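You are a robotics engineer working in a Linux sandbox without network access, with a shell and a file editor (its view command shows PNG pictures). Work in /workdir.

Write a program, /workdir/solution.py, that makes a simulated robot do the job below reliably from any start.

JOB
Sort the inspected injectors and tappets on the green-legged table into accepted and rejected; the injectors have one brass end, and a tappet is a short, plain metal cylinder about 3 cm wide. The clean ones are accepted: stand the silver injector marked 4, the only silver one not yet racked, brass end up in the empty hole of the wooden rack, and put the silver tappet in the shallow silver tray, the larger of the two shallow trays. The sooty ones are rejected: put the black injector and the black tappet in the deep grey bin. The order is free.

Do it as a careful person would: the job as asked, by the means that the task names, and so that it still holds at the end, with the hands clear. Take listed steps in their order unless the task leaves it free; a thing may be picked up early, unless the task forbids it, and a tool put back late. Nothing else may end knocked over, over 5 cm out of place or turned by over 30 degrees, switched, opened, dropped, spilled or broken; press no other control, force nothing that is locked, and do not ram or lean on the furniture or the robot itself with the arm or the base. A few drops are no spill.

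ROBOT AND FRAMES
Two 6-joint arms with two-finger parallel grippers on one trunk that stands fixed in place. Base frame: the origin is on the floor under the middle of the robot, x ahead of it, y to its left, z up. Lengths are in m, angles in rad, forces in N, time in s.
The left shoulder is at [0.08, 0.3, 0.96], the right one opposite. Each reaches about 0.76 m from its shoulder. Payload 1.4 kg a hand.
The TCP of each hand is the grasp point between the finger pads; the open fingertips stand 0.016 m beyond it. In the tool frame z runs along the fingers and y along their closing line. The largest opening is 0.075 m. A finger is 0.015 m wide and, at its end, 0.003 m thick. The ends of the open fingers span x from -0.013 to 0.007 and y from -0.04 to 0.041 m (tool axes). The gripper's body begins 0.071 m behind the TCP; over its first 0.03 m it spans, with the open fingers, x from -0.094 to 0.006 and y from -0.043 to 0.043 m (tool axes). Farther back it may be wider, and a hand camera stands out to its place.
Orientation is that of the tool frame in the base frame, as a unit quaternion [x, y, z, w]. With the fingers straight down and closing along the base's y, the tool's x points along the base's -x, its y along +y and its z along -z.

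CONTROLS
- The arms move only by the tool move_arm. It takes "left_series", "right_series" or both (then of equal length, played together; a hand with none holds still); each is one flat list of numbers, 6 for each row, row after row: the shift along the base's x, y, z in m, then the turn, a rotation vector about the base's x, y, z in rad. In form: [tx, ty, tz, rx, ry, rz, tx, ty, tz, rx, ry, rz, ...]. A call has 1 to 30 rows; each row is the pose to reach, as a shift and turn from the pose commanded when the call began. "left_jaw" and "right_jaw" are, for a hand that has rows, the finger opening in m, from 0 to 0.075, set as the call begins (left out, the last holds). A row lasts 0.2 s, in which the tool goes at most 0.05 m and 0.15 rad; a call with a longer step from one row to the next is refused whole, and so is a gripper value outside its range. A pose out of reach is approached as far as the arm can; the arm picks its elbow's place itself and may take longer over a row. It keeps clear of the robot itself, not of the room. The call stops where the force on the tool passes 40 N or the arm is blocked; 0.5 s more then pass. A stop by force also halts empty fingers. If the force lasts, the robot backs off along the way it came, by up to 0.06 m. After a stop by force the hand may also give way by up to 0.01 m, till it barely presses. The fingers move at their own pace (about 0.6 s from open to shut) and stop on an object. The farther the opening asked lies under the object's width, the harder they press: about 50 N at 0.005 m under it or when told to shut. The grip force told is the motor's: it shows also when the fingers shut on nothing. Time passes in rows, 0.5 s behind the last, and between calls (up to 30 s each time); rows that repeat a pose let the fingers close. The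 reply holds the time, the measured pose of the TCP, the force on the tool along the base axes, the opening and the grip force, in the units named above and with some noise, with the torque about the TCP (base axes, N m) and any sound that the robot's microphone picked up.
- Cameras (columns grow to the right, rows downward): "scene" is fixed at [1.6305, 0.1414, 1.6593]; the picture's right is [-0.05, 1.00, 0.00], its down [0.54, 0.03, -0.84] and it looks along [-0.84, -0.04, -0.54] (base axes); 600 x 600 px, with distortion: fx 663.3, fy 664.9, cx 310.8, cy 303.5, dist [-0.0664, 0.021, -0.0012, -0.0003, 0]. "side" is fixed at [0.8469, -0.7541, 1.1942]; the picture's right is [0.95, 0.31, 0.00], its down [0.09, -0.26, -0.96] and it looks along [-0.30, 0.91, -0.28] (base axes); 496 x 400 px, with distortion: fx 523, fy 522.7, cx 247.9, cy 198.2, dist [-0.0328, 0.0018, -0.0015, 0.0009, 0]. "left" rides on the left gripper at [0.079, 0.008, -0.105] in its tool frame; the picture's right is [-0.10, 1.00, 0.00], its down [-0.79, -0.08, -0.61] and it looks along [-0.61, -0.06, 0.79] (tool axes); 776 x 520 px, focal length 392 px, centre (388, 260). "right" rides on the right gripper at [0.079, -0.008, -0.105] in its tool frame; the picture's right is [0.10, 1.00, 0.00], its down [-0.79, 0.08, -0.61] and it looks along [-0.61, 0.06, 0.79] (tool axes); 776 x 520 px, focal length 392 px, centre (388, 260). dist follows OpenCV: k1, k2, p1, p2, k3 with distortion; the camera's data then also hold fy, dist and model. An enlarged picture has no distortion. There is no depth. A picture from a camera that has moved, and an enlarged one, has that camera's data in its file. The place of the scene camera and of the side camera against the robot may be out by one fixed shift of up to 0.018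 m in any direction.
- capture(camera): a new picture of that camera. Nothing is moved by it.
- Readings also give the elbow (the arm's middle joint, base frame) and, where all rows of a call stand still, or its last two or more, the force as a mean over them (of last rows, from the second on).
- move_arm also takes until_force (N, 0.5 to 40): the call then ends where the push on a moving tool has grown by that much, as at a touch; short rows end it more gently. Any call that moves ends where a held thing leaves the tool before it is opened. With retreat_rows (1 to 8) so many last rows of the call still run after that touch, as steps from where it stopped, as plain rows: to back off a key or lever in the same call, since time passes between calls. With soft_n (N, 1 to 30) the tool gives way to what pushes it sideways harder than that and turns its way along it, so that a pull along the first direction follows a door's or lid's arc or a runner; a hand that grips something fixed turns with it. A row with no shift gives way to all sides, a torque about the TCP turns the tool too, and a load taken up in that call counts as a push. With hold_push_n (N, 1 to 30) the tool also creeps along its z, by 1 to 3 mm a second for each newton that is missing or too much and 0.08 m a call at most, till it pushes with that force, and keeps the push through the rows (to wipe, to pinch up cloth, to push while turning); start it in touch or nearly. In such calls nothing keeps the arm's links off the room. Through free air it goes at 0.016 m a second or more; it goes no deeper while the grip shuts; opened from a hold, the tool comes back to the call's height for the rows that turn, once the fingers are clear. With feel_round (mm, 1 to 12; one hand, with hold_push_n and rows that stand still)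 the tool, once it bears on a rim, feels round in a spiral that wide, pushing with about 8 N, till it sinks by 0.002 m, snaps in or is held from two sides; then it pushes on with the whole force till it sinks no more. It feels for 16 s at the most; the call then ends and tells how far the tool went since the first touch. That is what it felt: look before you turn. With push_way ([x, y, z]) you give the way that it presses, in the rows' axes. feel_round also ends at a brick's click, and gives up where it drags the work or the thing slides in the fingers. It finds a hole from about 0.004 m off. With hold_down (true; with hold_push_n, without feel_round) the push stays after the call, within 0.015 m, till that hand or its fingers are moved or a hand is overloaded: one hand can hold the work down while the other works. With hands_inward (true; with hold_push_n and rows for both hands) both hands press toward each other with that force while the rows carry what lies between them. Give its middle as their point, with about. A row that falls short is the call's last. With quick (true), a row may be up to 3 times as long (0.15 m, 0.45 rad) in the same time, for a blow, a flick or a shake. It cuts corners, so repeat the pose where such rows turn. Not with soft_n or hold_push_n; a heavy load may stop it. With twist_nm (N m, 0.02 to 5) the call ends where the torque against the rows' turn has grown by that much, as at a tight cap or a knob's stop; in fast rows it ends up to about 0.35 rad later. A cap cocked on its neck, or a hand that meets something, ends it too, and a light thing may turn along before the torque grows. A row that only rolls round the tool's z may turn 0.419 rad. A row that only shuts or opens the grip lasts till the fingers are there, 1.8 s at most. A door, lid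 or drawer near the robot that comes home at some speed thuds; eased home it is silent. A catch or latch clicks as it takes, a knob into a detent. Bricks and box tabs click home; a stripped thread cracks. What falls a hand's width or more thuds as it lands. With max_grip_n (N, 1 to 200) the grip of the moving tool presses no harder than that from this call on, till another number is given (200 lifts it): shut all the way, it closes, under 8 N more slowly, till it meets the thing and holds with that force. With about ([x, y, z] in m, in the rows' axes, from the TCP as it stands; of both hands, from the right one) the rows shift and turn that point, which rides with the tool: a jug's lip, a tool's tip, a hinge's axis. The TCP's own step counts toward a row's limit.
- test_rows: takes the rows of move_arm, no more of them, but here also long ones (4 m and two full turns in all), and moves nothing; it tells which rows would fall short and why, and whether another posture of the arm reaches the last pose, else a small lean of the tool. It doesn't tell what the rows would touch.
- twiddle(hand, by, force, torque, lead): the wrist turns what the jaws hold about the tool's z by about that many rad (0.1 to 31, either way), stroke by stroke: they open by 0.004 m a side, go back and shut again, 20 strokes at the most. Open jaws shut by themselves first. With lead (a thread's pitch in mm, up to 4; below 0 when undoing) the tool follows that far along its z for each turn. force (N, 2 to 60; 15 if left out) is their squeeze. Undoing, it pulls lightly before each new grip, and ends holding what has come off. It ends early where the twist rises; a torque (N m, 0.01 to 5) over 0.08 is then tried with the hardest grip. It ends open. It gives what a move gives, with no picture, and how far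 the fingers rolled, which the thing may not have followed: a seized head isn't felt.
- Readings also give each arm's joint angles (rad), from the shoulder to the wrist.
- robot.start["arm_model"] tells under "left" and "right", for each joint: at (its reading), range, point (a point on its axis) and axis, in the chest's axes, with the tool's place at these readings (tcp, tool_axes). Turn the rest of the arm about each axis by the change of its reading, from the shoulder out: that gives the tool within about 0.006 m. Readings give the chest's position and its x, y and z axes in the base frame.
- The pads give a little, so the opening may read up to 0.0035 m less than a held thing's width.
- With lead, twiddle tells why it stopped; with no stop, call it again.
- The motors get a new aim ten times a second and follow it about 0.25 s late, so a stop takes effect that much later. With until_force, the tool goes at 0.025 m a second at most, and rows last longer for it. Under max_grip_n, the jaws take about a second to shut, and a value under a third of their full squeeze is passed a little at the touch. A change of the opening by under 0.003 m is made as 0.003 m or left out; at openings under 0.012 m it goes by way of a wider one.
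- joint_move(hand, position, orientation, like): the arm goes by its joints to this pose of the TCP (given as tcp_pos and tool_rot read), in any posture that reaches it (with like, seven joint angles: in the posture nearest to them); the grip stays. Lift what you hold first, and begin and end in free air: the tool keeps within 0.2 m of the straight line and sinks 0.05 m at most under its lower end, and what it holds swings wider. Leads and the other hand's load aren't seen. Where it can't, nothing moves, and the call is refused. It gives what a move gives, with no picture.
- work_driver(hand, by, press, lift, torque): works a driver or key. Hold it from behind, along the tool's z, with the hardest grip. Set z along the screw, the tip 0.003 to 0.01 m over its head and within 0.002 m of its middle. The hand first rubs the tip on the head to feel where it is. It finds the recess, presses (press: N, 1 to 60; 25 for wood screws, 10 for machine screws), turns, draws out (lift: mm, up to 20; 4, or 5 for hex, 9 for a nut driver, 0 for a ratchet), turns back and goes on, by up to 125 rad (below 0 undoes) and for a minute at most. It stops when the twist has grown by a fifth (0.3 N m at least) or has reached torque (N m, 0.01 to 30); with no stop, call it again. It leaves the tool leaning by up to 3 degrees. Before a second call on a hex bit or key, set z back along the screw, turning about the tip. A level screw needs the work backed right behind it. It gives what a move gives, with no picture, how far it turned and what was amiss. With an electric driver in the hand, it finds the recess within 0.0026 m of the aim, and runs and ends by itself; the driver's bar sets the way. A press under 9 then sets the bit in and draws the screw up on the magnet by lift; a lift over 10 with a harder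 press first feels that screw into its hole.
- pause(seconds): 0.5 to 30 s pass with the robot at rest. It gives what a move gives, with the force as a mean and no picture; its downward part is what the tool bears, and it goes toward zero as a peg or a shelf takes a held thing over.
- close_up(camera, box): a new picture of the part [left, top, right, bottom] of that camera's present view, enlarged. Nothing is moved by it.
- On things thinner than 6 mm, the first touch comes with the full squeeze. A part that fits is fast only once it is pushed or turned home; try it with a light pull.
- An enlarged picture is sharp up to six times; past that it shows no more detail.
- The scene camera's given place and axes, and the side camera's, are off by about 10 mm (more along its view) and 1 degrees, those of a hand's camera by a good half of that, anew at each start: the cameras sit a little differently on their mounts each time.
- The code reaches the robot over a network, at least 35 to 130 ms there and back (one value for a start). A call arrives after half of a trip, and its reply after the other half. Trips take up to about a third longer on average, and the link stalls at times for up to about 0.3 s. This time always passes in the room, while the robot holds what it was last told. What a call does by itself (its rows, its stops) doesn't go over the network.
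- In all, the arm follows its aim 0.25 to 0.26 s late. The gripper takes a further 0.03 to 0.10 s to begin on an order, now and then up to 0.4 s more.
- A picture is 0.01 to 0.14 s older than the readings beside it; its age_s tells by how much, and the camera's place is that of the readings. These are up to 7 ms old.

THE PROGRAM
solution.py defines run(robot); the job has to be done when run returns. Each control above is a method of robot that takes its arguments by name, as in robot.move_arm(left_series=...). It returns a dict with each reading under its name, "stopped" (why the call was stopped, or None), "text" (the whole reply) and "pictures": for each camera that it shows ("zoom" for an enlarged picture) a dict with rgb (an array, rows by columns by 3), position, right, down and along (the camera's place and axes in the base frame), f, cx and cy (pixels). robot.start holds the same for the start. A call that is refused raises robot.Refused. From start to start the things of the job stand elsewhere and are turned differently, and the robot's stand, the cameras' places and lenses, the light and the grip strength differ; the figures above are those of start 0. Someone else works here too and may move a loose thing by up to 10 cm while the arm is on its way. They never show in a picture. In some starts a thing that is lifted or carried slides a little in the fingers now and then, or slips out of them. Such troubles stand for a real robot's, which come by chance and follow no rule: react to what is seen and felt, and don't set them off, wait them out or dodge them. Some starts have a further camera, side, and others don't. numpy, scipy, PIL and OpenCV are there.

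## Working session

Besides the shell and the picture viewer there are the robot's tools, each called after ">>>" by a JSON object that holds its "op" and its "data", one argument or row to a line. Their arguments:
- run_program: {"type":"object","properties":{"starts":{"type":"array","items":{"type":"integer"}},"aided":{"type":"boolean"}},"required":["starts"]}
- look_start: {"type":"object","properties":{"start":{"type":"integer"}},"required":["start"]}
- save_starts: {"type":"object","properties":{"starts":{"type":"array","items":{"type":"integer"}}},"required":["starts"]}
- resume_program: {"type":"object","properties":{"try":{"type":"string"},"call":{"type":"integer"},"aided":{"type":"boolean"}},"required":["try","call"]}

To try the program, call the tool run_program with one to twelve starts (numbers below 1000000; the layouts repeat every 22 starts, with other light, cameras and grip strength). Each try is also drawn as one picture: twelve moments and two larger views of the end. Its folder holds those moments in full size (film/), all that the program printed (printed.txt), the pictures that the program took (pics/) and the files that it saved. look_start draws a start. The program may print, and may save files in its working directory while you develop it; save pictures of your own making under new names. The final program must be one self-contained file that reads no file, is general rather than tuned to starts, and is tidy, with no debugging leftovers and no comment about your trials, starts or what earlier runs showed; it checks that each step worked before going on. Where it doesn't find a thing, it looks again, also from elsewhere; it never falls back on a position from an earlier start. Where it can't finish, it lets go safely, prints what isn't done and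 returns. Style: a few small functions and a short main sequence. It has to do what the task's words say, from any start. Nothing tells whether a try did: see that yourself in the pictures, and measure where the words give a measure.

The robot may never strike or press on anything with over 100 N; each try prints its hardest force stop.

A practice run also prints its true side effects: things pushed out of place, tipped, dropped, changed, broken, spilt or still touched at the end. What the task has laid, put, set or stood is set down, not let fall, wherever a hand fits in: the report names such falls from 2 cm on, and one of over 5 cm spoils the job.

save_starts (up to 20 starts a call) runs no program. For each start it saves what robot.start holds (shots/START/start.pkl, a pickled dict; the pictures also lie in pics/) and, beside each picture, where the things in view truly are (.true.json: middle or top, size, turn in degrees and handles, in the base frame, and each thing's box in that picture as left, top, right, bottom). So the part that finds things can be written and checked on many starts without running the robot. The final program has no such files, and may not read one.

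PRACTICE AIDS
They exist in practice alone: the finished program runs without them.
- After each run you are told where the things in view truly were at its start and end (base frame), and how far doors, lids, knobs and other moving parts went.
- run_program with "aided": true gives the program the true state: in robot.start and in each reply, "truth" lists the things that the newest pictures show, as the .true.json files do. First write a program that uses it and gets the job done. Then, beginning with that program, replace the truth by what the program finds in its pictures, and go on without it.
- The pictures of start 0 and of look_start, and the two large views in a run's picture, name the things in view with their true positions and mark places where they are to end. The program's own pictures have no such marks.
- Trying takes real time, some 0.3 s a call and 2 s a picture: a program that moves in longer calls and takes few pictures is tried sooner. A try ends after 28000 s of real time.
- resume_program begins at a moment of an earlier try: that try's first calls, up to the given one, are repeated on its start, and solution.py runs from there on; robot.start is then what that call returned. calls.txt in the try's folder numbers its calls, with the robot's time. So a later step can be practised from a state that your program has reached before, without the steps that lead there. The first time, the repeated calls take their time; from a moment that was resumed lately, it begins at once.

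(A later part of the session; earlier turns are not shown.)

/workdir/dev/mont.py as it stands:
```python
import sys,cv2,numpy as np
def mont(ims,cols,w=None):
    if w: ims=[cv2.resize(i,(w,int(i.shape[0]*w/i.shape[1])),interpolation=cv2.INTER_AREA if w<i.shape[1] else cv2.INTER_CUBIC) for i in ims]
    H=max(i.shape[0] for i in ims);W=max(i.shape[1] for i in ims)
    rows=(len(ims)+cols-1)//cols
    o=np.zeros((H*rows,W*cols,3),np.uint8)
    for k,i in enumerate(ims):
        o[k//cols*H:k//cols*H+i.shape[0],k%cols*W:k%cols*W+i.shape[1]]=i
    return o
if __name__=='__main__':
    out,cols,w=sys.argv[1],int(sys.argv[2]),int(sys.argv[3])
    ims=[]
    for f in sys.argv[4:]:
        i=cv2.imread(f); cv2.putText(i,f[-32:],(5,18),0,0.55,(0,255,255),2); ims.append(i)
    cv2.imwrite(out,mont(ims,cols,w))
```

View /workdir/out/m0.png

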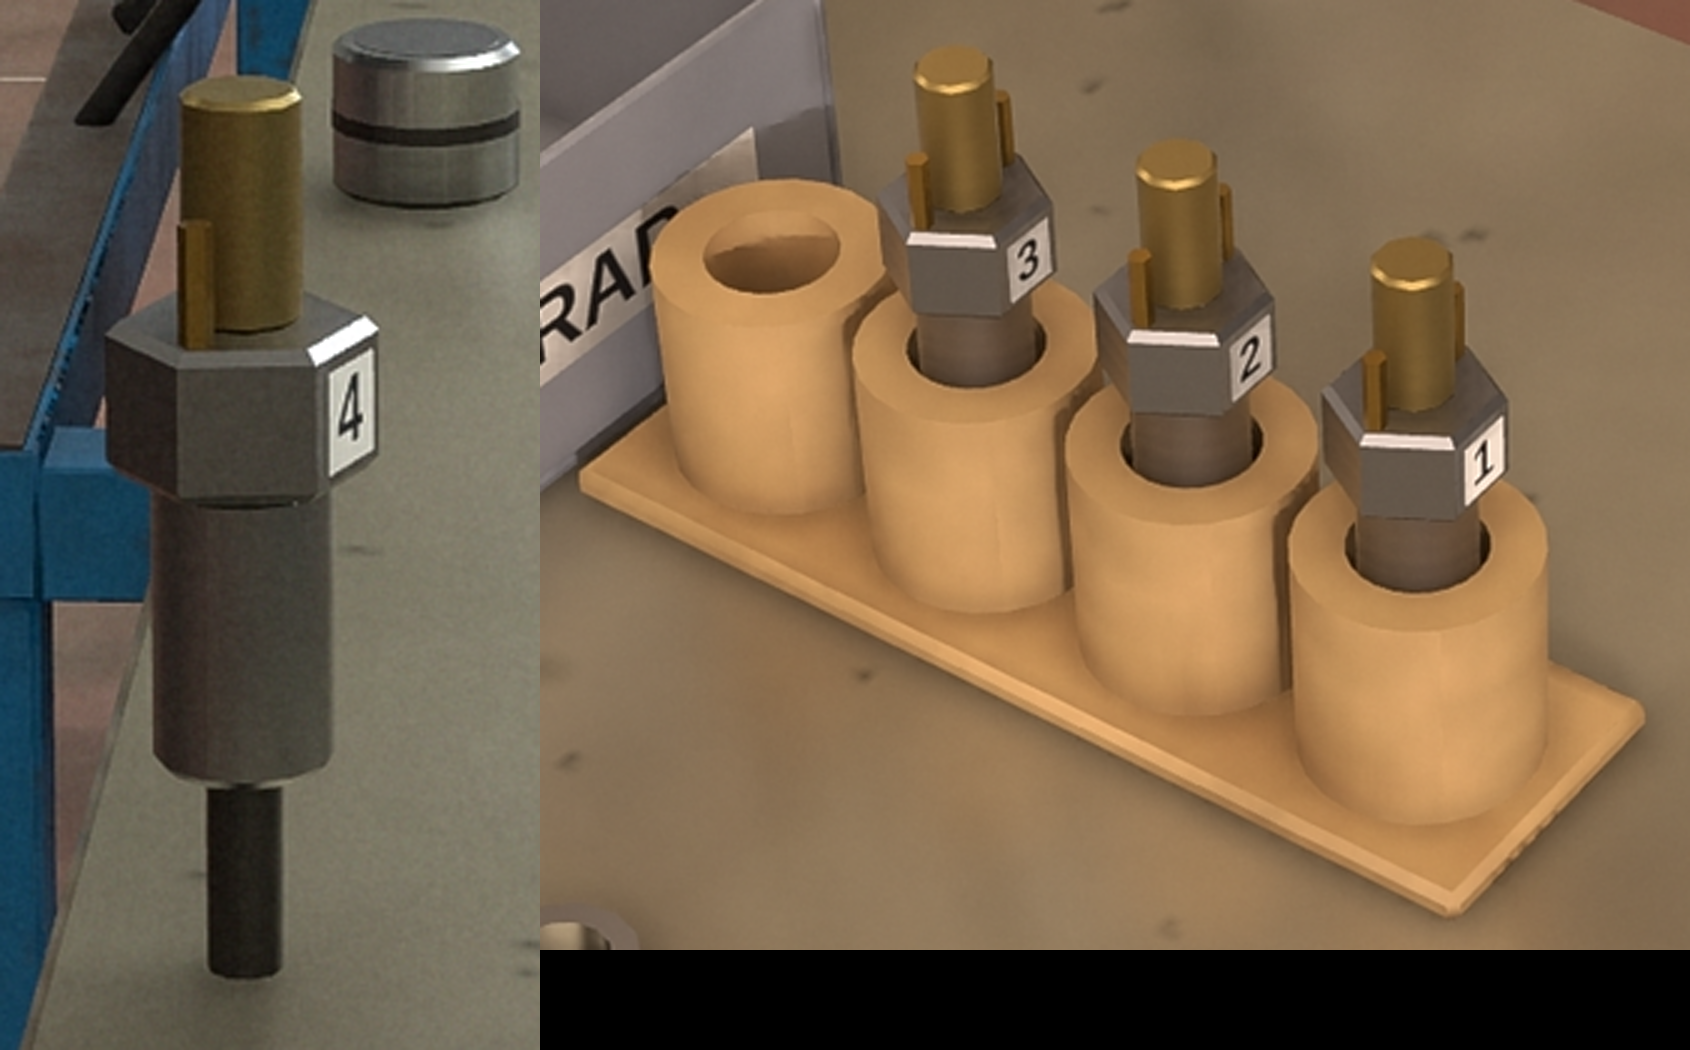

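```bash
cd /workdir; cat > solution.py <<'E'
import numpy as np, pickle
from scipy.spatial.transform import Rotation as Rot
def rot(v): return Rot.from_rotvec(v).as_matrix()
def rv(R): return Rot.from_matrix(R).as_rotvec()
DOWN=np.diag([-1.,1,-1])
def tool(yaw,pitch,roll=0):
    yaw,pitch,roll=np.radians([yaw,pitch,roll])
    return rot([0,0,yaw])@rot([0,-pitch,0])@DOWN@rot([0,0,roll])
LOG=[]
class Arm:
    def __init__(s,robot,side):
        s.robot=robot;s.side=side;s.read(robot.start)
    def read(s,r):
        s.r=r;s.p=np.array(r[s.side+'_tcp_pos']);s.R=Rot.from_quat(r[s.side+'_tool_rot']).as_matrix()
    def go(s,p,R,**kw):
        d=np.r_[p-s.p,rv(R@s.R.T)]
        n=int(min(30,max(2,np.ceil(max(np.linalg.norm(d[:3])/0.025,np.linalg.norm(d[3:])/0.085)))))
        t=np.arange(1,n+1)/n; t=0.5-0.5*np.cos(np.pi*t)
        r=s.robot.move_arm(**{s.side+'_series':np.outer(t,d).ravel().tolist()},**kw)
        s.read(r)
        print(s.side,'t',r['time'],'err mm',np.round((s.p-p)*1000,1),'deg',np.round(np.degrees(rv(s.R@R.T)),1),'F',r[s.side+'_force'],r['stopped'],list(r['pictures']))
    def snap(s,tag):
        r=s.robot.capture(camera=s.side)
        LOG.append(dict(tag=tag,side=s.side,pic=r['pictures'][s.side],p=s.p,R=s.R,q=s.r[s.side+'_joint angles'],truth=robot_truth))
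def run(robot):
    global robot_truth
    robot_truth=robot.start['truth']
    T={t['name']:np.array(t.get('centre',t.get('top'))) for t in robot_truth if not(t['name']=='diesel injector' and t['centre'][2]>0.905)}
    L,Rr=Arm(robot,'left'),Arm(robot,'right')
    for a,sg in((L,1),(Rr,-1)):
        a.go(a.p+[-0.03,0,0.1],a.R)
        P,R=np.array([0.42,sg*0.25,1.10]),tool(-sg*8,25)
        for i in range(3): a.go(P,R)
        a.snap('survey')
    print(Rr.r['text'])
    robot.capture(camera='scene')
    a=Rr
    def az(p): return np.degrees(np.arctan2(p[1]+.3,p[0]-.06))
    c=T['sooty tappet']; R=tool(az(c),25)
    for dz in (0.13,0.07):
        for i in range(2): a.go(c+[-0.02,0,dz],R)
        a.snap('tappet')
    a.go(np.array([0.5,-0.3,1.05]),tool(0,40))
    c=T['injector rack fourth hole']; R=tool(az(c),66)
    u=np.array([np.cos(np.radians(az(c))),np.sin(np.radians(az(c))),0])
    for back,dz in ((0.25,0.25),(0.12,0.25),(0.0,0.2)):
        for i in range(2): a.go(c-back*u+[0,0,dz],R)
        a.snap('hole')
    for cam in ('scene','side'):
        p=robot.start['pictures'][cam]
        d=a.p-0.08*a.R[:,2]-p['position'];z=d@p['along'];uv=np.array([p['cx']+p['f']*(d@p['right'])/z,p['cy']+p['f']*(d@p['down'])/z]);h=0.18*p['f']/z
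        robot.close_up(camera=cam,box=[int(max(0,uv[0]-h)),int(max(0,uv[1]-h)),int(uv[0]+h),int(uv[1]+h)])
    pickle.dump(LOG,open('log.pkl','wb'))
E
```

```text
(no output)
```

>>> {"op": "run_program", "data": {
  "starts": [14],
  "aided": true
}}

```text
start 14: the program ran to its end; ended at 29 s after 29 calls; force stops 0; side effects: none; picture: runs/004_start14/film.png
truly, at the start (base frame, m): diesel injector middle [0.582, -0.031, 0.902], turned -14.0 degrees; injector rack fourth hole top [0.69, -0.017, 0.855], turned -90.0 degrees; bucket tappet middle [0.507, 0.305, 0.862], turned -82.0 degrees; tappet tray middle [0.72, 0.28, 0.861], turned -90.0 degrees; sooty injector middle [0.548, -0.173, 0.864], turned -14.0 degrees; parts bin middle [0.715, -0.15, 0.885], turned -180.0 degrees; sooty tappet middle [0.61, -0.314, 0.862], turned 156.0 degrees; diesel injector middle [0.69, 0.127, 0.908], turned 180.0 degrees; diesel injector middle [0.69, 0.079, 0.908], turned -180.0 degrees; injector rack middle [0.69, 0.055, 0.875], turned -90.0 degrees; diesel injector middle [0.69, 0.031, 0.908], turned -180.0 degrees
truly, at the end (base frame, m): diesel injector middle [0.582, -0.031, 0.902], turned -14.0 degrees; injector rack fourth hole top [0.69, -0.017, 0.855], turned -90.0 degrees; bucket tappet middle [0.507, 0.305, 0.862], turned -82.0 degrees; tappet tray middle [0.72, 0.28, 0.861], turned -90.0 degrees; sooty injector middle [0.548, -0.173, 0.864], turned -14.0 degrees; parts bin middle [0.715, -0.15, 0.885], turned -180.0 degrees; sooty tappet middle [0.61, -0.314, 0.862], turned 156.0 degrees; diesel injector middle [0.69, 0.031, 0.908], turned -180.0 degrees; diesel injector middle [0.69, 0.079, 0.908], turned -180.0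 degrees; injector rack middle [0.69, 0.055, 0.875], turned -90.0 degrees; diesel injector middle [0.69, 0.127, 0.908], turned 180.0 degrees; spanner middle [0.84, -0.082, 0.853], turned -78.0 degrees; m-ten bolt middle [0.83, 0.125, 0.868], turned -90.0 degrees; m-ten bolt middle [0.83, 0.17, 0.868], turned -90.0 degrees; m-ten bolt middle [0.88, 0.125, 0.868], turned -90.0 degrees; m-ten bolt middle [0.88, 0.17, 0.868], turned -90.0 degrees
left t 1.6 err mm [-0.8 -0.4 -6.3] deg [0.1 0.9 0. ] F [0.3, 1.1, -2.2] None []
left t 3.4 err mm [1.8 0.2 0. ] deg [-0.2 -0.1  0.2] F [-3.0, 1.3, -4.0] None []
left t 4.5 err mm [1.2 0.6 0.8] deg [-0.3 -0.2  0.1] F [5.3, -0.2, 2.0] None []
left t 5.5 err mm [-0.5 -1.   3. ] deg [ 0.  -0.3 -0.1] F [1.5, 1.9, -0.1] None []
right t 7.3 err mm [-1.3  0.8 -5.6] deg [0.1 1.  0. ] F [0.5, -1.4, -2.5] None []
right t 9.1 err mm [ 3.3 -1.8  2.3] deg [ 0.1 -0.5 -0.3] F [5.3, 0.6, 3.7] None []
right t 10.1 err mm [ 1.4 -0.4  2.1] deg [ 0.1 -0.2 -0.1] F [2.9, 0.0, 2.7] None []
right t 11.2 err mm [-1.4  0.6 -1.6] deg [-0.2  0.3  0.2] F [-0.3, -1.3, -2.0] None []
time: 11.2
left_tcp_pos: [0.4195, 0.2489, 1.1029]
left_tool_rot: [0.069, 0.974, -0.015, 0.217]
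left_force: [1.2, 1.3, -1.1]
left_moment: [-0.02, -0.02, 0.0]
left_gripper_width: 0.075
left_finger_force: 0.0
left_joint angles: [0.141, 0.23, 0.0, 1.077, 1.396, 1.571, -0.002]
left_elbow: [0.1389, 0.2891, 1.2169]
right_tcp_pos: [0.4186, -0.2494, 1.0984]
right_tool_rot: [-0.07, 0.975, 0.014, 0.213]
right_force: [-0.3, -1.3, -2.0]
right_moment: [0.02, -0.03, 0.03]
right_gripper_width: 0.075
right_finger_force: 0.1
right_joint angles: [0.141, 0.223, 0.0, 1.103, 1.386, 1.571, -0.002]
right_elbow: [0.138, -0.2891, 1.2169]
right joints allow a turn about the tool's z of: [2.094, -2.094]
chest position: [-0.0, 0.0001, 0.9602]
chest axes: [[1.0, 0.0, 0.0], [0.0, 1.0, 0.0], [0.0, 0.0, 1.0]]
right t 13.8 err mm [-7.2  1.9  5.7] deg [-0.1 -0.9  0.5] F [-4.1, 0.2, -1.1] None []
right t 14.7 err mm [-7.   2.1  6. ] deg [-0.2 -1.   0.5] F [-1.0, -0.1, -0.3] None []
right t 16.0 err mm [  0.1  -0.1 -11.7] deg [ 0.   1.6 -0.1] F [11.9, -0.2, 1.8] None []
right t 17.0 err mm [-0.7 -0.5 -1.7] deg [-0.1  0.2 -0.1] F [1.8, 0.3, -1.4] None []
right t 19.3 err mm [ 3.  -1.2  5.8] deg [ 0.2 -0.7 -0.2] F [5.0, -1.1, 2.9] None []
right t 21.5 err mm [-0.8  1.1  0.9] deg [0.4 0.5 0.1] F [2.1, -0.7, 0.4] None []
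right t 22.5 err mm [-0.4  0.3  0.8] deg [-0.3 -0.3 -0.2] F [3.4, 0.9, 3.1] None []
right t 24.4 err mm [-2.6 -0.2  5.1] deg [ 0.5 -1.3  0.2] F [-7.9, -2.9, -4.1] None []
right t 25.5 err mm [0.1 0.7 0.2] deg [-0.2  0.3  0.2] F [-5.5, -1.4, -0.8] None []
right t 27.3 err mm [-11.   -3.1  -0.2] deg [-0.4  0.5  0.2] F [-6.9, -2.5, -0.9] None []
right t 28.2 err mm [-9.6 -5.   1.8] deg [-0.2  0.3 -0. ] F [-1.9, -0.1, 0.8] None []
```

```bash
cd /workdir; ls runs/004_start14 runs/004_start14/pics/*.png; cd runs/004_start14/pics; python3 ../../../dev/mont.py ../../../out/m0.png 3 660 $(ls *.png | grep -v 000_ | grep -v scene)
```

```text
runs/004_start14/pics/000_left.png
runs/004_start14/pics/000_right.png
runs/004_start14/pics/000_scene.png
runs/004_start14/pics/000_side.png
runs/004_start14/pics/006_left.png
runs/004_start14/pics/012_right.png
runs/004_start14/pics/013_scene.png
runs/004_start14/pics/016_right.png
runs/004_start14/pics/020_right.png
runs/004_start14/pics/025_right.png
runs/004_start14/pics/028_right.png
runs/004_start14/pics/032_right.png
runs/004_start14/pics/033_zoom.png
runs/004_start14/pics/034_zoom.png

runs/004_start14:
calls.txt
film
film.png
log.pkl
pics
printed.txt
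solution.py
```

View /workdir/out/m0.png

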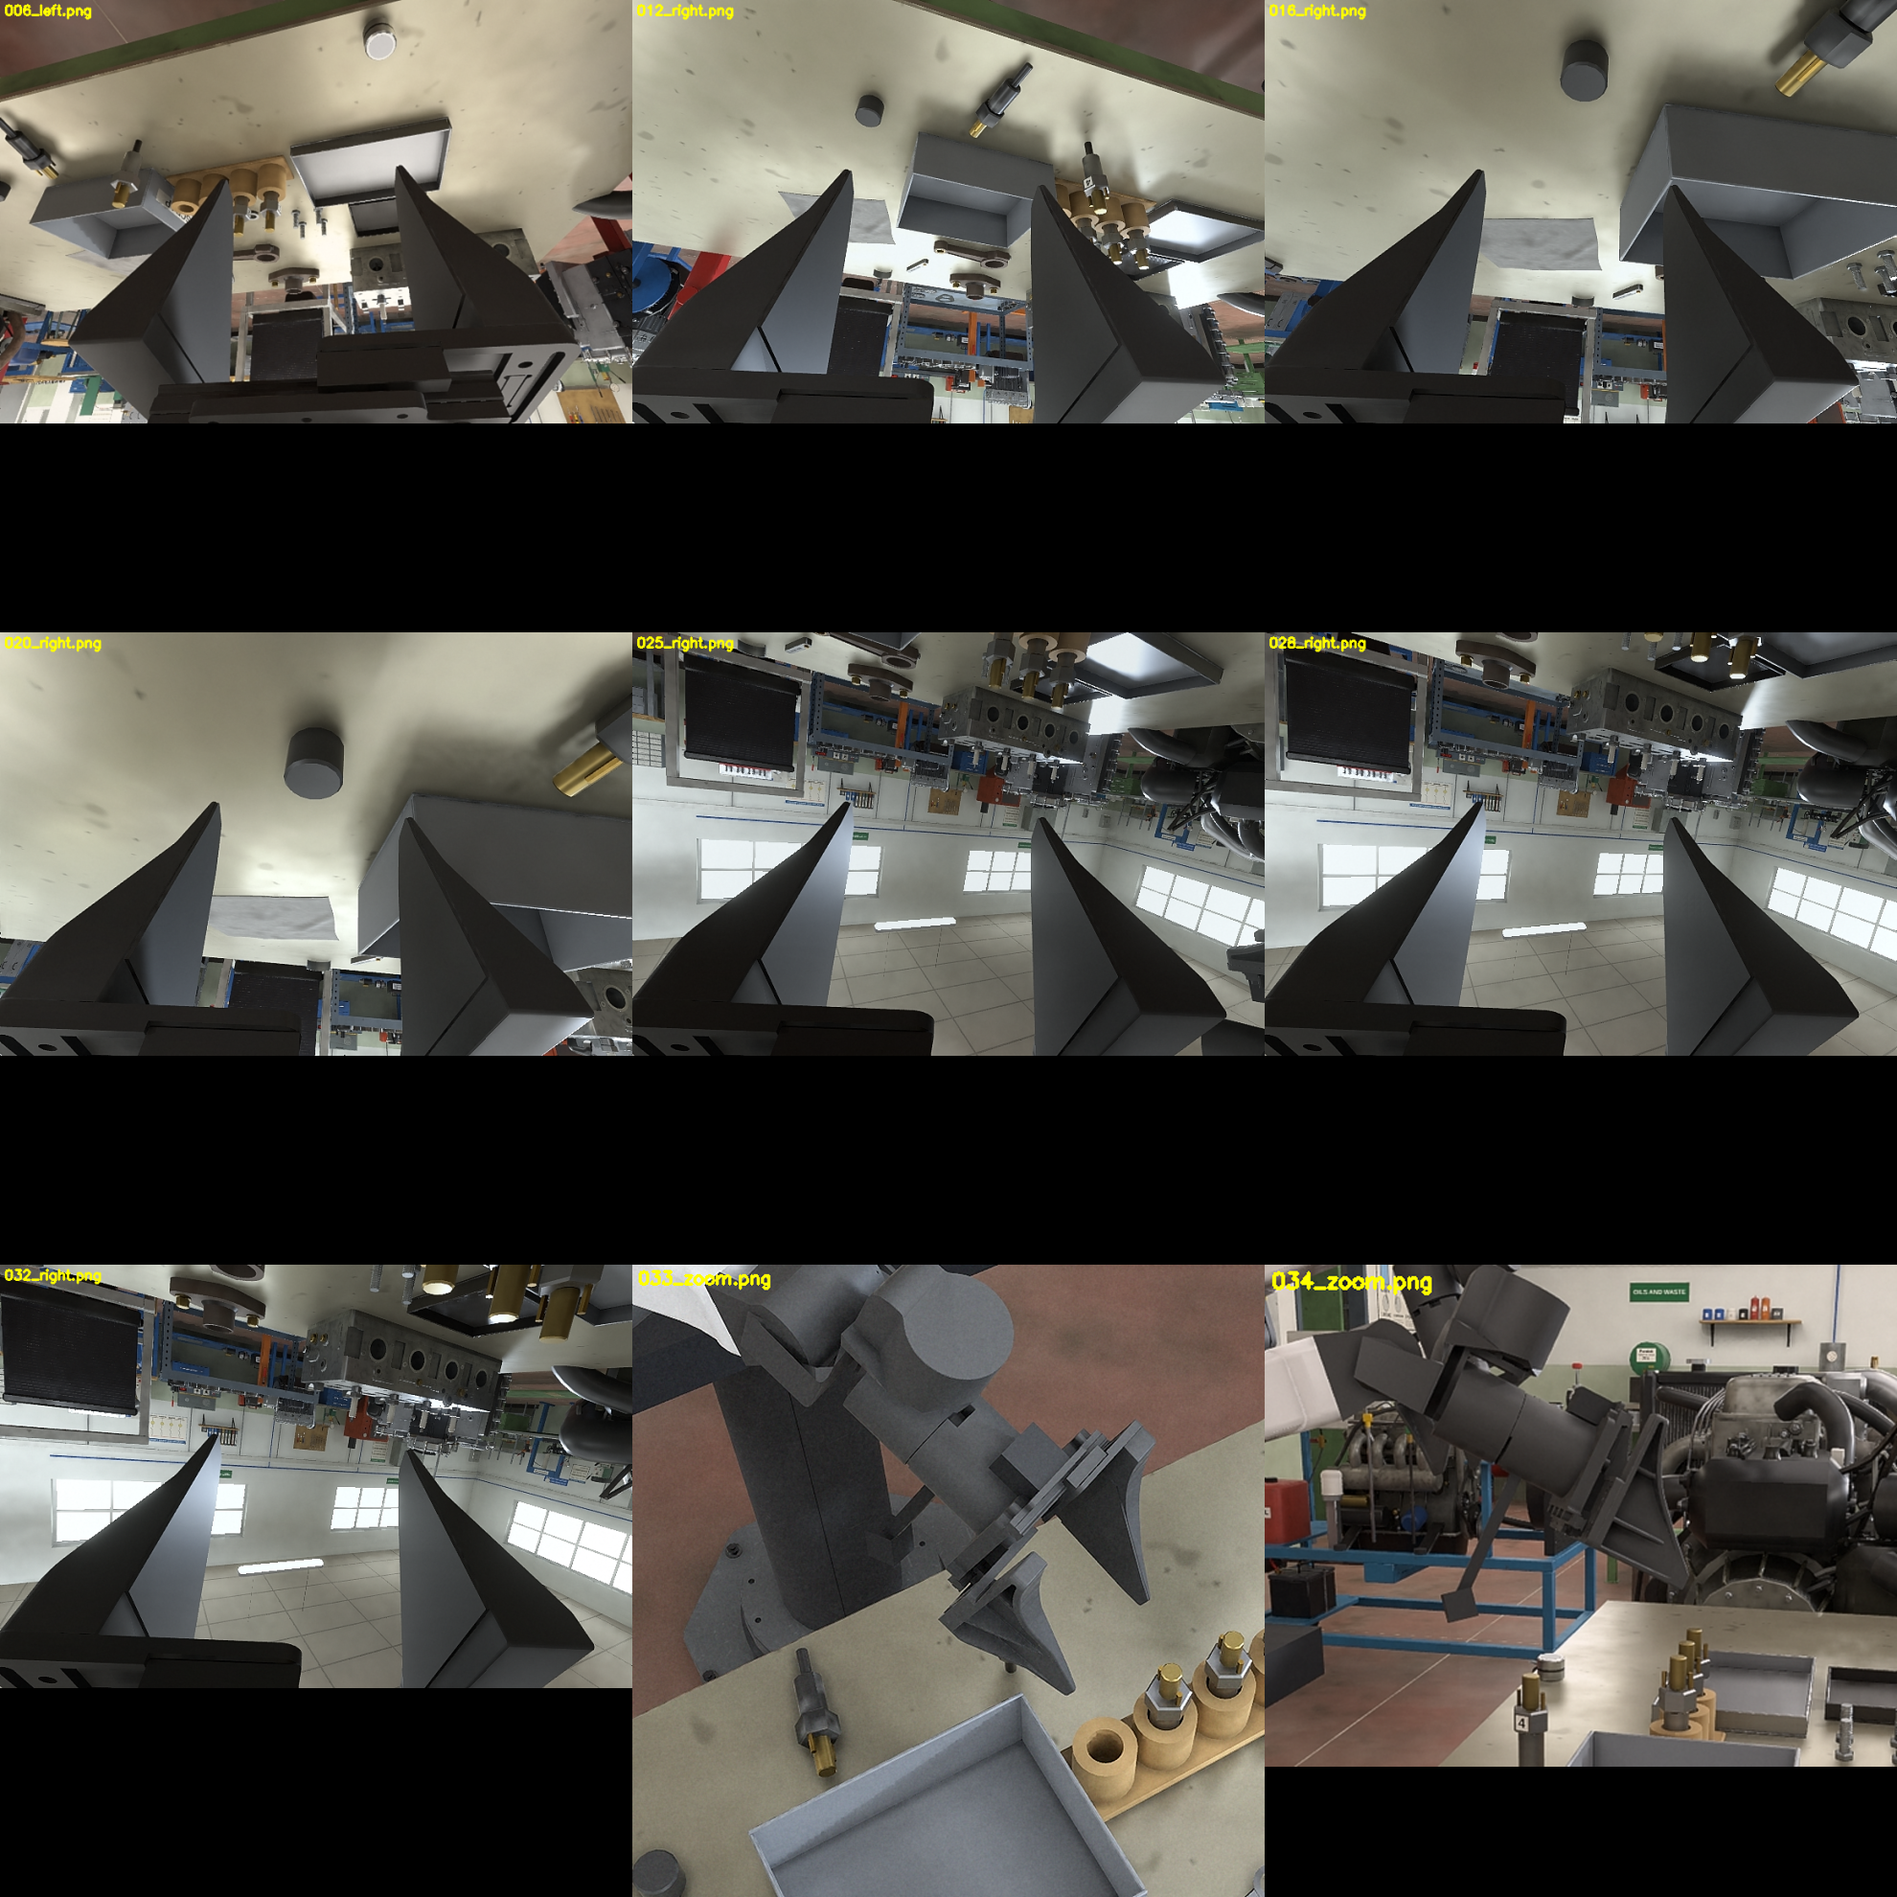

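```bash
cd /workdir; cat > dev/base.py <<'E'
import numpy as np, pickle
from scipy.spatial.transform import Rotation as Rot
def rot(v): return Rot.from_rotvec(v).as_matrix()
def rv(R): return Rot.from_matrix(R).as_rotvec()
DOWN=np.diag([-1.,1,-1])
def tool(yaw,pitch,roll=0):
    yaw,pitch,roll=np.radians([yaw,pitch,roll])
    return rot([0,0,yaw])@rot([0,-pitch,0])@DOWN@rot([0,0,roll])
JI=[0,1,3,4,5,6]
class Kin:
    def __init__(s,m,chest=(0,0,.96)):
        k=JI
        s.at=np.array(m['at'])[k]; s.rng=np.array(m['range'])[k]; s.pt=np.array(m['point'])[k]+chest; s.ax=np.array(m['axis'])[k]
        s.ax/=np.linalg.norm(s.ax,axis=1)[:,None]
        s.tcp=np.array(m['tcp'])+chest; s.R=Rot.from_matrix(np.array(m['tool_axes']).T).as_matrix()
    def fk(s,q):
        R=np.eye(3);t=np.zeros(3);A=[];P=[]
        for a,p,d in zip(s.ax,s.pt,q-s.at):
            A.append(R@a);P.append(R@p+t)
            r=rot(a*d); t=t+R@(p-r@p); R=R@r
        p=R@s.tcp+t;A=np.array(A)
        return p,R@s.R,np.r_[np.cross(A,p-np.array(P)).T,A.T]
    def ik(s,p,R,q=None,m=0.0):
        q=s.at.copy() if q is None else q.copy()
        W=np.array([1,1,1,.3,.3,.3])
        for i in range(60):
            pp,RR,J=s.fk(q)
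            e=np.r_[p-pp,rv(R@RR.T)]*W
            if np.linalg.norm(e)<1e-5: return q
            J=J*W[:,None]
            dq=np.linalg.solve(J.T@J+1e-5*np.eye(6),J.T@e)
            q=np.clip(q+dq*min(1,0.4/abs(dq).max()),s.rng[:,0]+m,s.rng[:,1]-m)
        return None
LOG=[];MOV=[]
class Arm:
    def __init__(s,robot,side):
        s.robot=robot;s.side=side;s.read(robot.start);s.K=Kin(robot.start['arm_model'][side])
        s.cp,s.cR=s.p.copy(),s.R.copy()
    def read(s,r):
        s.r=r;s.p=np.array(r[s.side+'_tcp_pos']);s.R=Rot.from_quat(r[s.side+'_tool_rot']).as_matrix();s.q=np.array(r[s.side+'_joint angles'])[JI]
    def cmd(s,p,R,n=None,tag='',**kw):
        d=np.r_[p-s.cp,rv(R@s.cR.T)]
        n=n or int(min(30,max(2,np.ceil(max(np.linalg.norm(d[:3])/0.025,np.linalg.norm(d[3:])/0.085)))))
        t=np.arange(1,n+1)/n; t=0.5-0.5*np.cos(np.pi*t)
        r=s.robot.move_arm(**{s.side+'_series':np.outer(t,d).ravel().tolist()},**kw)
        s.read(r); s.cp,s.cR=np.array(p),R
        MOV.append(dict(side=s.side,tag=tag,cp=s.cp,cR=R,r={k:v for k,v in r.items() if k not in('pictures','text')}))
    def go(s,p,R,**kw): s.cmd(s.cp+p-s.p,R@s.R.T@s.cR,**kw)
    def snap(s,tag,truth=None):
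        r=s.robot.capture(camera=s.side)
        LOG.append(dict(tag=tag,side=s.side,pic=r['pictures'][s.side],p=s.p,R=s.R,q=s.q,w=s.r[s.side+'_gripper_width'],truth=s.robot.start.get('truth'),now=r.get('truth')))
def zoom_on(robot,cam,X,half):
    p=robot.start['pictures'][cam]
    d=X-p['position'];z=d@p['along'];uv=np.array([p['cx']+p['f']*(d@p['right'])/z,p['cy']+p['f']*(d@p['down'])/z]);h=half*p['f']/z
    return robot.close_up(camera=cam,box=[int(max(0,uv[0]-h)),int(max(0,uv[1]-h)),int(uv[0]+h),int(uv[1]+h)])['pictures']['zoom']
E
cat dev/base.py > solution.py; cat >> solution.py <<'E'
def run(robot):
    a=Arm(robot,'right')
    a.cmd(a.p+[-0.03,0,0.1],a.R)
    P=np.array([0.42,-0.3,1.04])
    c=robot.start['pictures']['side']['position']
    Z=[]
    for roll in (0,90):
        d=c-P; yaw=np.degrees(np.arctan2(d[1],d[0]))+90
        a.cmd(P,tool(yaw,20 if roll==0 else 0,roll)) if roll==0 else a.cmd(P-[0,0,.06],tool(yaw-90,-10,0))
        for jaw in (0.075,0.03):
            a.cmd(a.cp,a.cR,n=4,right_jaw=jaw)
            Z.append(dict(pic=zoom_on(robot,'side',a.p+a.R@[-0.02,0,-0.08],0.13),p=a.p,R=a.R,jaw=jaw))
            a.snap('jaw')
    a.cmd(np.array([0.5,-0.3,1.05]),tool(0,40))
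    P,R=np.array([0.62,-0.3,1.03]),tool(0,60)
    a.cmd(P,R)
    q0=a.K.ik(P,R,a.q)
    for j in range(6):
        for k in [1,2,3,4,5,6,5,4,3,2,1,0,-1,-2,-3,-4,-5,-6,-5,-4,-3,-2,-1,0]:
            q=q0.copy();q[j]+=k*0.006
            p,R,_=a.K.fk(q); a.cmd(p,R,n=1,tag=('j',j,k))
    pickle.dump((LOG,MOV,Z,robot.start['arm_model']),open('log.pkl','wb'))
E
```

```text
(no output)
```

>>> {"op": "run_program", "data": {
  "starts": [14]
}}

```text
start 14: the program ran to its end; ended at 142 s after 161 calls; force stops 0; side effects: none; picture: runs/005_start14/film.png
truly, at the start (base frame, m): diesel injector middle [0.582, -0.031, 0.902], turned -14.0 degrees; injector rack fourth hole top [0.69, -0.017, 0.855], turned -90.0 degrees; bucket tappet middle [0.507, 0.305, 0.862], turned -82.0 degrees; tappet tray middle [0.72, 0.28, 0.861], turned -90.0 degrees; sooty injector middle [0.548, -0.173, 0.864], turned -14.0 degrees; parts bin middle [0.715, -0.15, 0.885], turned -180.0 degrees; sooty tappet middle [0.61, -0.314, 0.862], turned 156.0 degrees; diesel injector middle [0.69, 0.127, 0.908], turned 180.0 degrees; diesel injector middle [0.69, 0.079, 0.908], turned -180.0 degrees; injector rack middle [0.69, 0.055, 0.875], turned -90.0 degrees; diesel injector middle [0.69, 0.031, 0.908], turned -180.0 degrees
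truly, at the end (base frame, m): diesel injector middle [0.582, -0.031, 0.902], turned -14.0 degrees; injector rack fourth hole top [0.69, -0.017, 0.855], turned -90.0 degrees; bucket tappet middle [0.507, 0.305, 0.862], turned -82.0 degrees; tappet tray middle [0.72, 0.28, 0.861], turned -90.0 degrees; sooty injector middle [0.548, -0.173, 0.864], turned -14.0 degrees; parts bin middle [0.715, -0.15, 0.885], turned -180.0 degrees; sooty tappet middle [0.61, -0.314, 0.862], turned 156.0 degrees; diesel injector middle [0.69, 0.127, 0.908], turned 180.0 degrees; spanner middle [0.84, -0.082, 0.853], turned -78.0 degrees; diesel injector middle [0.69, 0.031, 0.908], turned -180.0 degrees; diesel injector middle [0.69, 0.079, 0.908], turned -180.0 degrees; shop rag middle [0.953, -0.351, 0.851], its own corners [[0.83, -0.277, 0.851], [0.876, -0.469, 0.851], [1.069, -0.424, 0.851], [1.023, -0.232, 0.851]], 100% lying open; injector rack middle [0.69, 0.055, 0.875], turned -90.0 degrees
```

```bash
cd /workdir; cat > dev/a1.py <<'E'
import sys; sys.path.insert(0,'dev')
from base import *; import cv2
from mont import mont
LOG,MOV,Z,am=pickle.load(open('runs/005_start14/log.pkl','rb'))
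K=Kin(am['right'])
np.set_printoptions(linewidth=200,suppress=True,precision=1)
for j in range(6):
    rows=[]
    for m in MOV:
        if m['tag'] and m['tag'][1]==j:
            r=m['r'];q=np.array(r['right_joint angles'])[JI];qc=K.ik(m['cp'],m['cR'],q)
            p=np.array(r['right_tcp_pos']);R=Rot.from_quat(r['right_tool_rot']).as_matrix();qq=K.ik(p,R,q)
            J=K.fk(q)[2];tau=J.T@np.r_[r['right_force'],r['right_moment']]
            rows.append((m['tag'][2]*6,(qq[j]-qc[j])*1000+m['tag'][2]*6,tau[j]*10,(q[j]-qq[j])*1000))
    print('joint',j);print(np.array(rows).T[:3])
ims=[]
for z in Z:
    c=z['pic'];im=cv2.resize(c['rgb'][:,:,::-1],None,fx=2,fy=2,interpolation=cv2.INTER_CUBIC)
    im=np.ascontiguousarray((255*(im/255.)**0.6).astype(np.uint8))
    def pr(X):
        d=z['p']+z['R']@X-c['position'];return tuple((2*np.array([c['cx']+c['f']*(d@c['right'])/(d@c['along']),c['cy']+c['f']*(d@c['down'])/(d@c['along'])])).astype(int).tolist())
    k=0 if len(ims)<2 else 1
    for a in np.arange(-0.10,0.101,0.02):
        for b in np.arange(-0.2,0.021,0.02):
            X=np.zeros(3);X[k]=a;X[2]=b
            cv2.circle(im,pr(X),2,(0,0,255) if abs(a)<1e-6 or abs(b)<1e-6 else (0,255,0),-1)
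    ims.append(im)
cv2.imwrite('out/m0.png',mont(ims,2))
E
python3 dev/a1.py
```

```text
joint 0
[[  6.   12.   18.   24.   30.   36.   30.   24.   18.   12.    6.    0.   -6.  -12.  -18.  -24.  -30.  -36.  -30.  -24.  -18.  -12.   -6.    0. ]
 [ 10.8  16.6  20.2  28.9  32.5  36.7  34.4  31.   28.7  22.5  18.8   9.    2.   -3.7  -9.6 -17.2 -20.4 -29.1 -26.3 -21.4 -18.8  -8.2  -6.4   3.6]
 [ -5.3  -3.4  -1.9   0.3  -3.2  -7.   -1.8   1.1   6.7   5.7   7.4   3.3   1.1   3.1   3.8   4.2   4.9   6.5   5.2  -6.4  -2.   -3.2  -5.   -4.2]]
joint 1
[[  6.   12.   18.   24.   30.   36.   30.   24.   18.   12.    6.    0.   -6.  -12.  -18.  -24.  -30.  -36.  -30.  -24.  -18.  -12.   -6.    0. ]
 [-34.3 -30.7 -23.  -15.1 -10.9  -6.6  -6.8  -6.5  -8.2  -8.   -9.7 -15.6 -16.7 -25.5 -32.1 -38.5 -44.5 -48.7 -48.5 -47.3 -47.3 -47.2 -46.5 -42.2]
 [  3.   -4.4  -3.7  -3.5   5.2  -5.8  11.5   9.6  -6.1   0.3   6.7   6.3  14.8  -0.1   8.2   4.9   9.6   3.4   2.8  -5.2  -3.3  -6.3  -8.7  -9.7]]
joint 2
[[  6.   12.   18.   24.   30.   36.   30.   24.   18.   12.    6.    0.   -6.  -12.  -18.  -24.  -30.  -36.  -30.  -24.  -18.  -12.   -6.    0. ]
 [ 70.5  69.3  77.8  83.7  87.4 100.5 100.1  98.8  84.6  78.2  72.5  72.   62.3  58.5  56.8  44.6  34.3  25.9  26.3  33.8  41.7  46.9  46.2  58.4]
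 [-12.6   7.   -9.8  -7.5  -8.6  -9.   14.4  12.   -2.9  31.9  -0.9   6.   17.7  32.3   9.2  15.4  -5.5 -11.2  -9.2 -13.1   5.9 -12.7 -17.   -8.1]]
joint 3
[[  6.   12.   18.   24.   30.   36.   30.   24.   18.   12.    6.    0.   -6.  -12.  -18.  -24.  -30.  -36.  -30.  -24.  -18.  -12.   -6.    0. ]
 [-72.5 -56.8 -61.6 -49.9 -48.7 -36.5 -36.9 -52.9 -54.  -59.3 -60.1 -62.4 -62.4 -68.1 -82.6 -82.6 -91.4 -97.7 -99.5 -96.9 -94.5 -84.7 -83.7 -83. ]
 [ -1.    6.4  -2.7   1.8  -8.3   5.1  11.8  -9.3   4.1  -2.9   5.3   9.4   6.   10.5   5.3  11.3   5.6   5.3   0.8   3.2   8.6   5.9  -2.2   4.1]]
joint 4
[[  6.   12.   18.   24.   30.   36.   30.   24.   18.   12.    6.    0.   -6.  -12.  -18.  -24.  -30.  -36.  -30.  -24.  -18.  -12.   -6.    0. ]
 [-13.4  -7.2  -7.1   0.7  11.6  11.7  13.2   4.4   6.3   0.4  -8.  -12.4 -17.2 -19.2 -29.2 -28.1 -48.4 -47.3 -48.4 -45.4 -35.8 -35.8 -26.1 -24.5]
 [ -0.2   0.3  -1.3   0.2   0.7   1.3   0.4   1.8   2.3   1.3   0.    1.   -0.9  -0.2  -0.3   1.3  -0.8   0.8   0.9  -0.1   1.5  -1.1  -0.6  -0.8]]
joint 5
[[   6.    12.    18.    24.    30.    36.    30.    24.    18.    12.     6.     0.    -6.   -12.   -18.   -24.   -30.   -36.   -30.   -24.   -18.   -12.    -6.     0. ]
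 [-128.7 -125.9 -125.9 -118.1 -108.2 -107.8 -107.8 -108.3 -109.3 -115.5 -119.6 -123.3 -134.5 -134.5 -148.  -155.3 -155.2 -159.3 -160.5 -156.7 -157.3 -147.4 -147.5 -135.9]
 [  -0.5   -0.7   -0.7    0.2   -0.2   -0.8   -0.6   -0.    -0.2    0.6    0.7    0.5    0.5    0.3    1.     0.8    0.1    0.8    0.4   -0.     0.2    0.2   -0.3   -0.1]]
```

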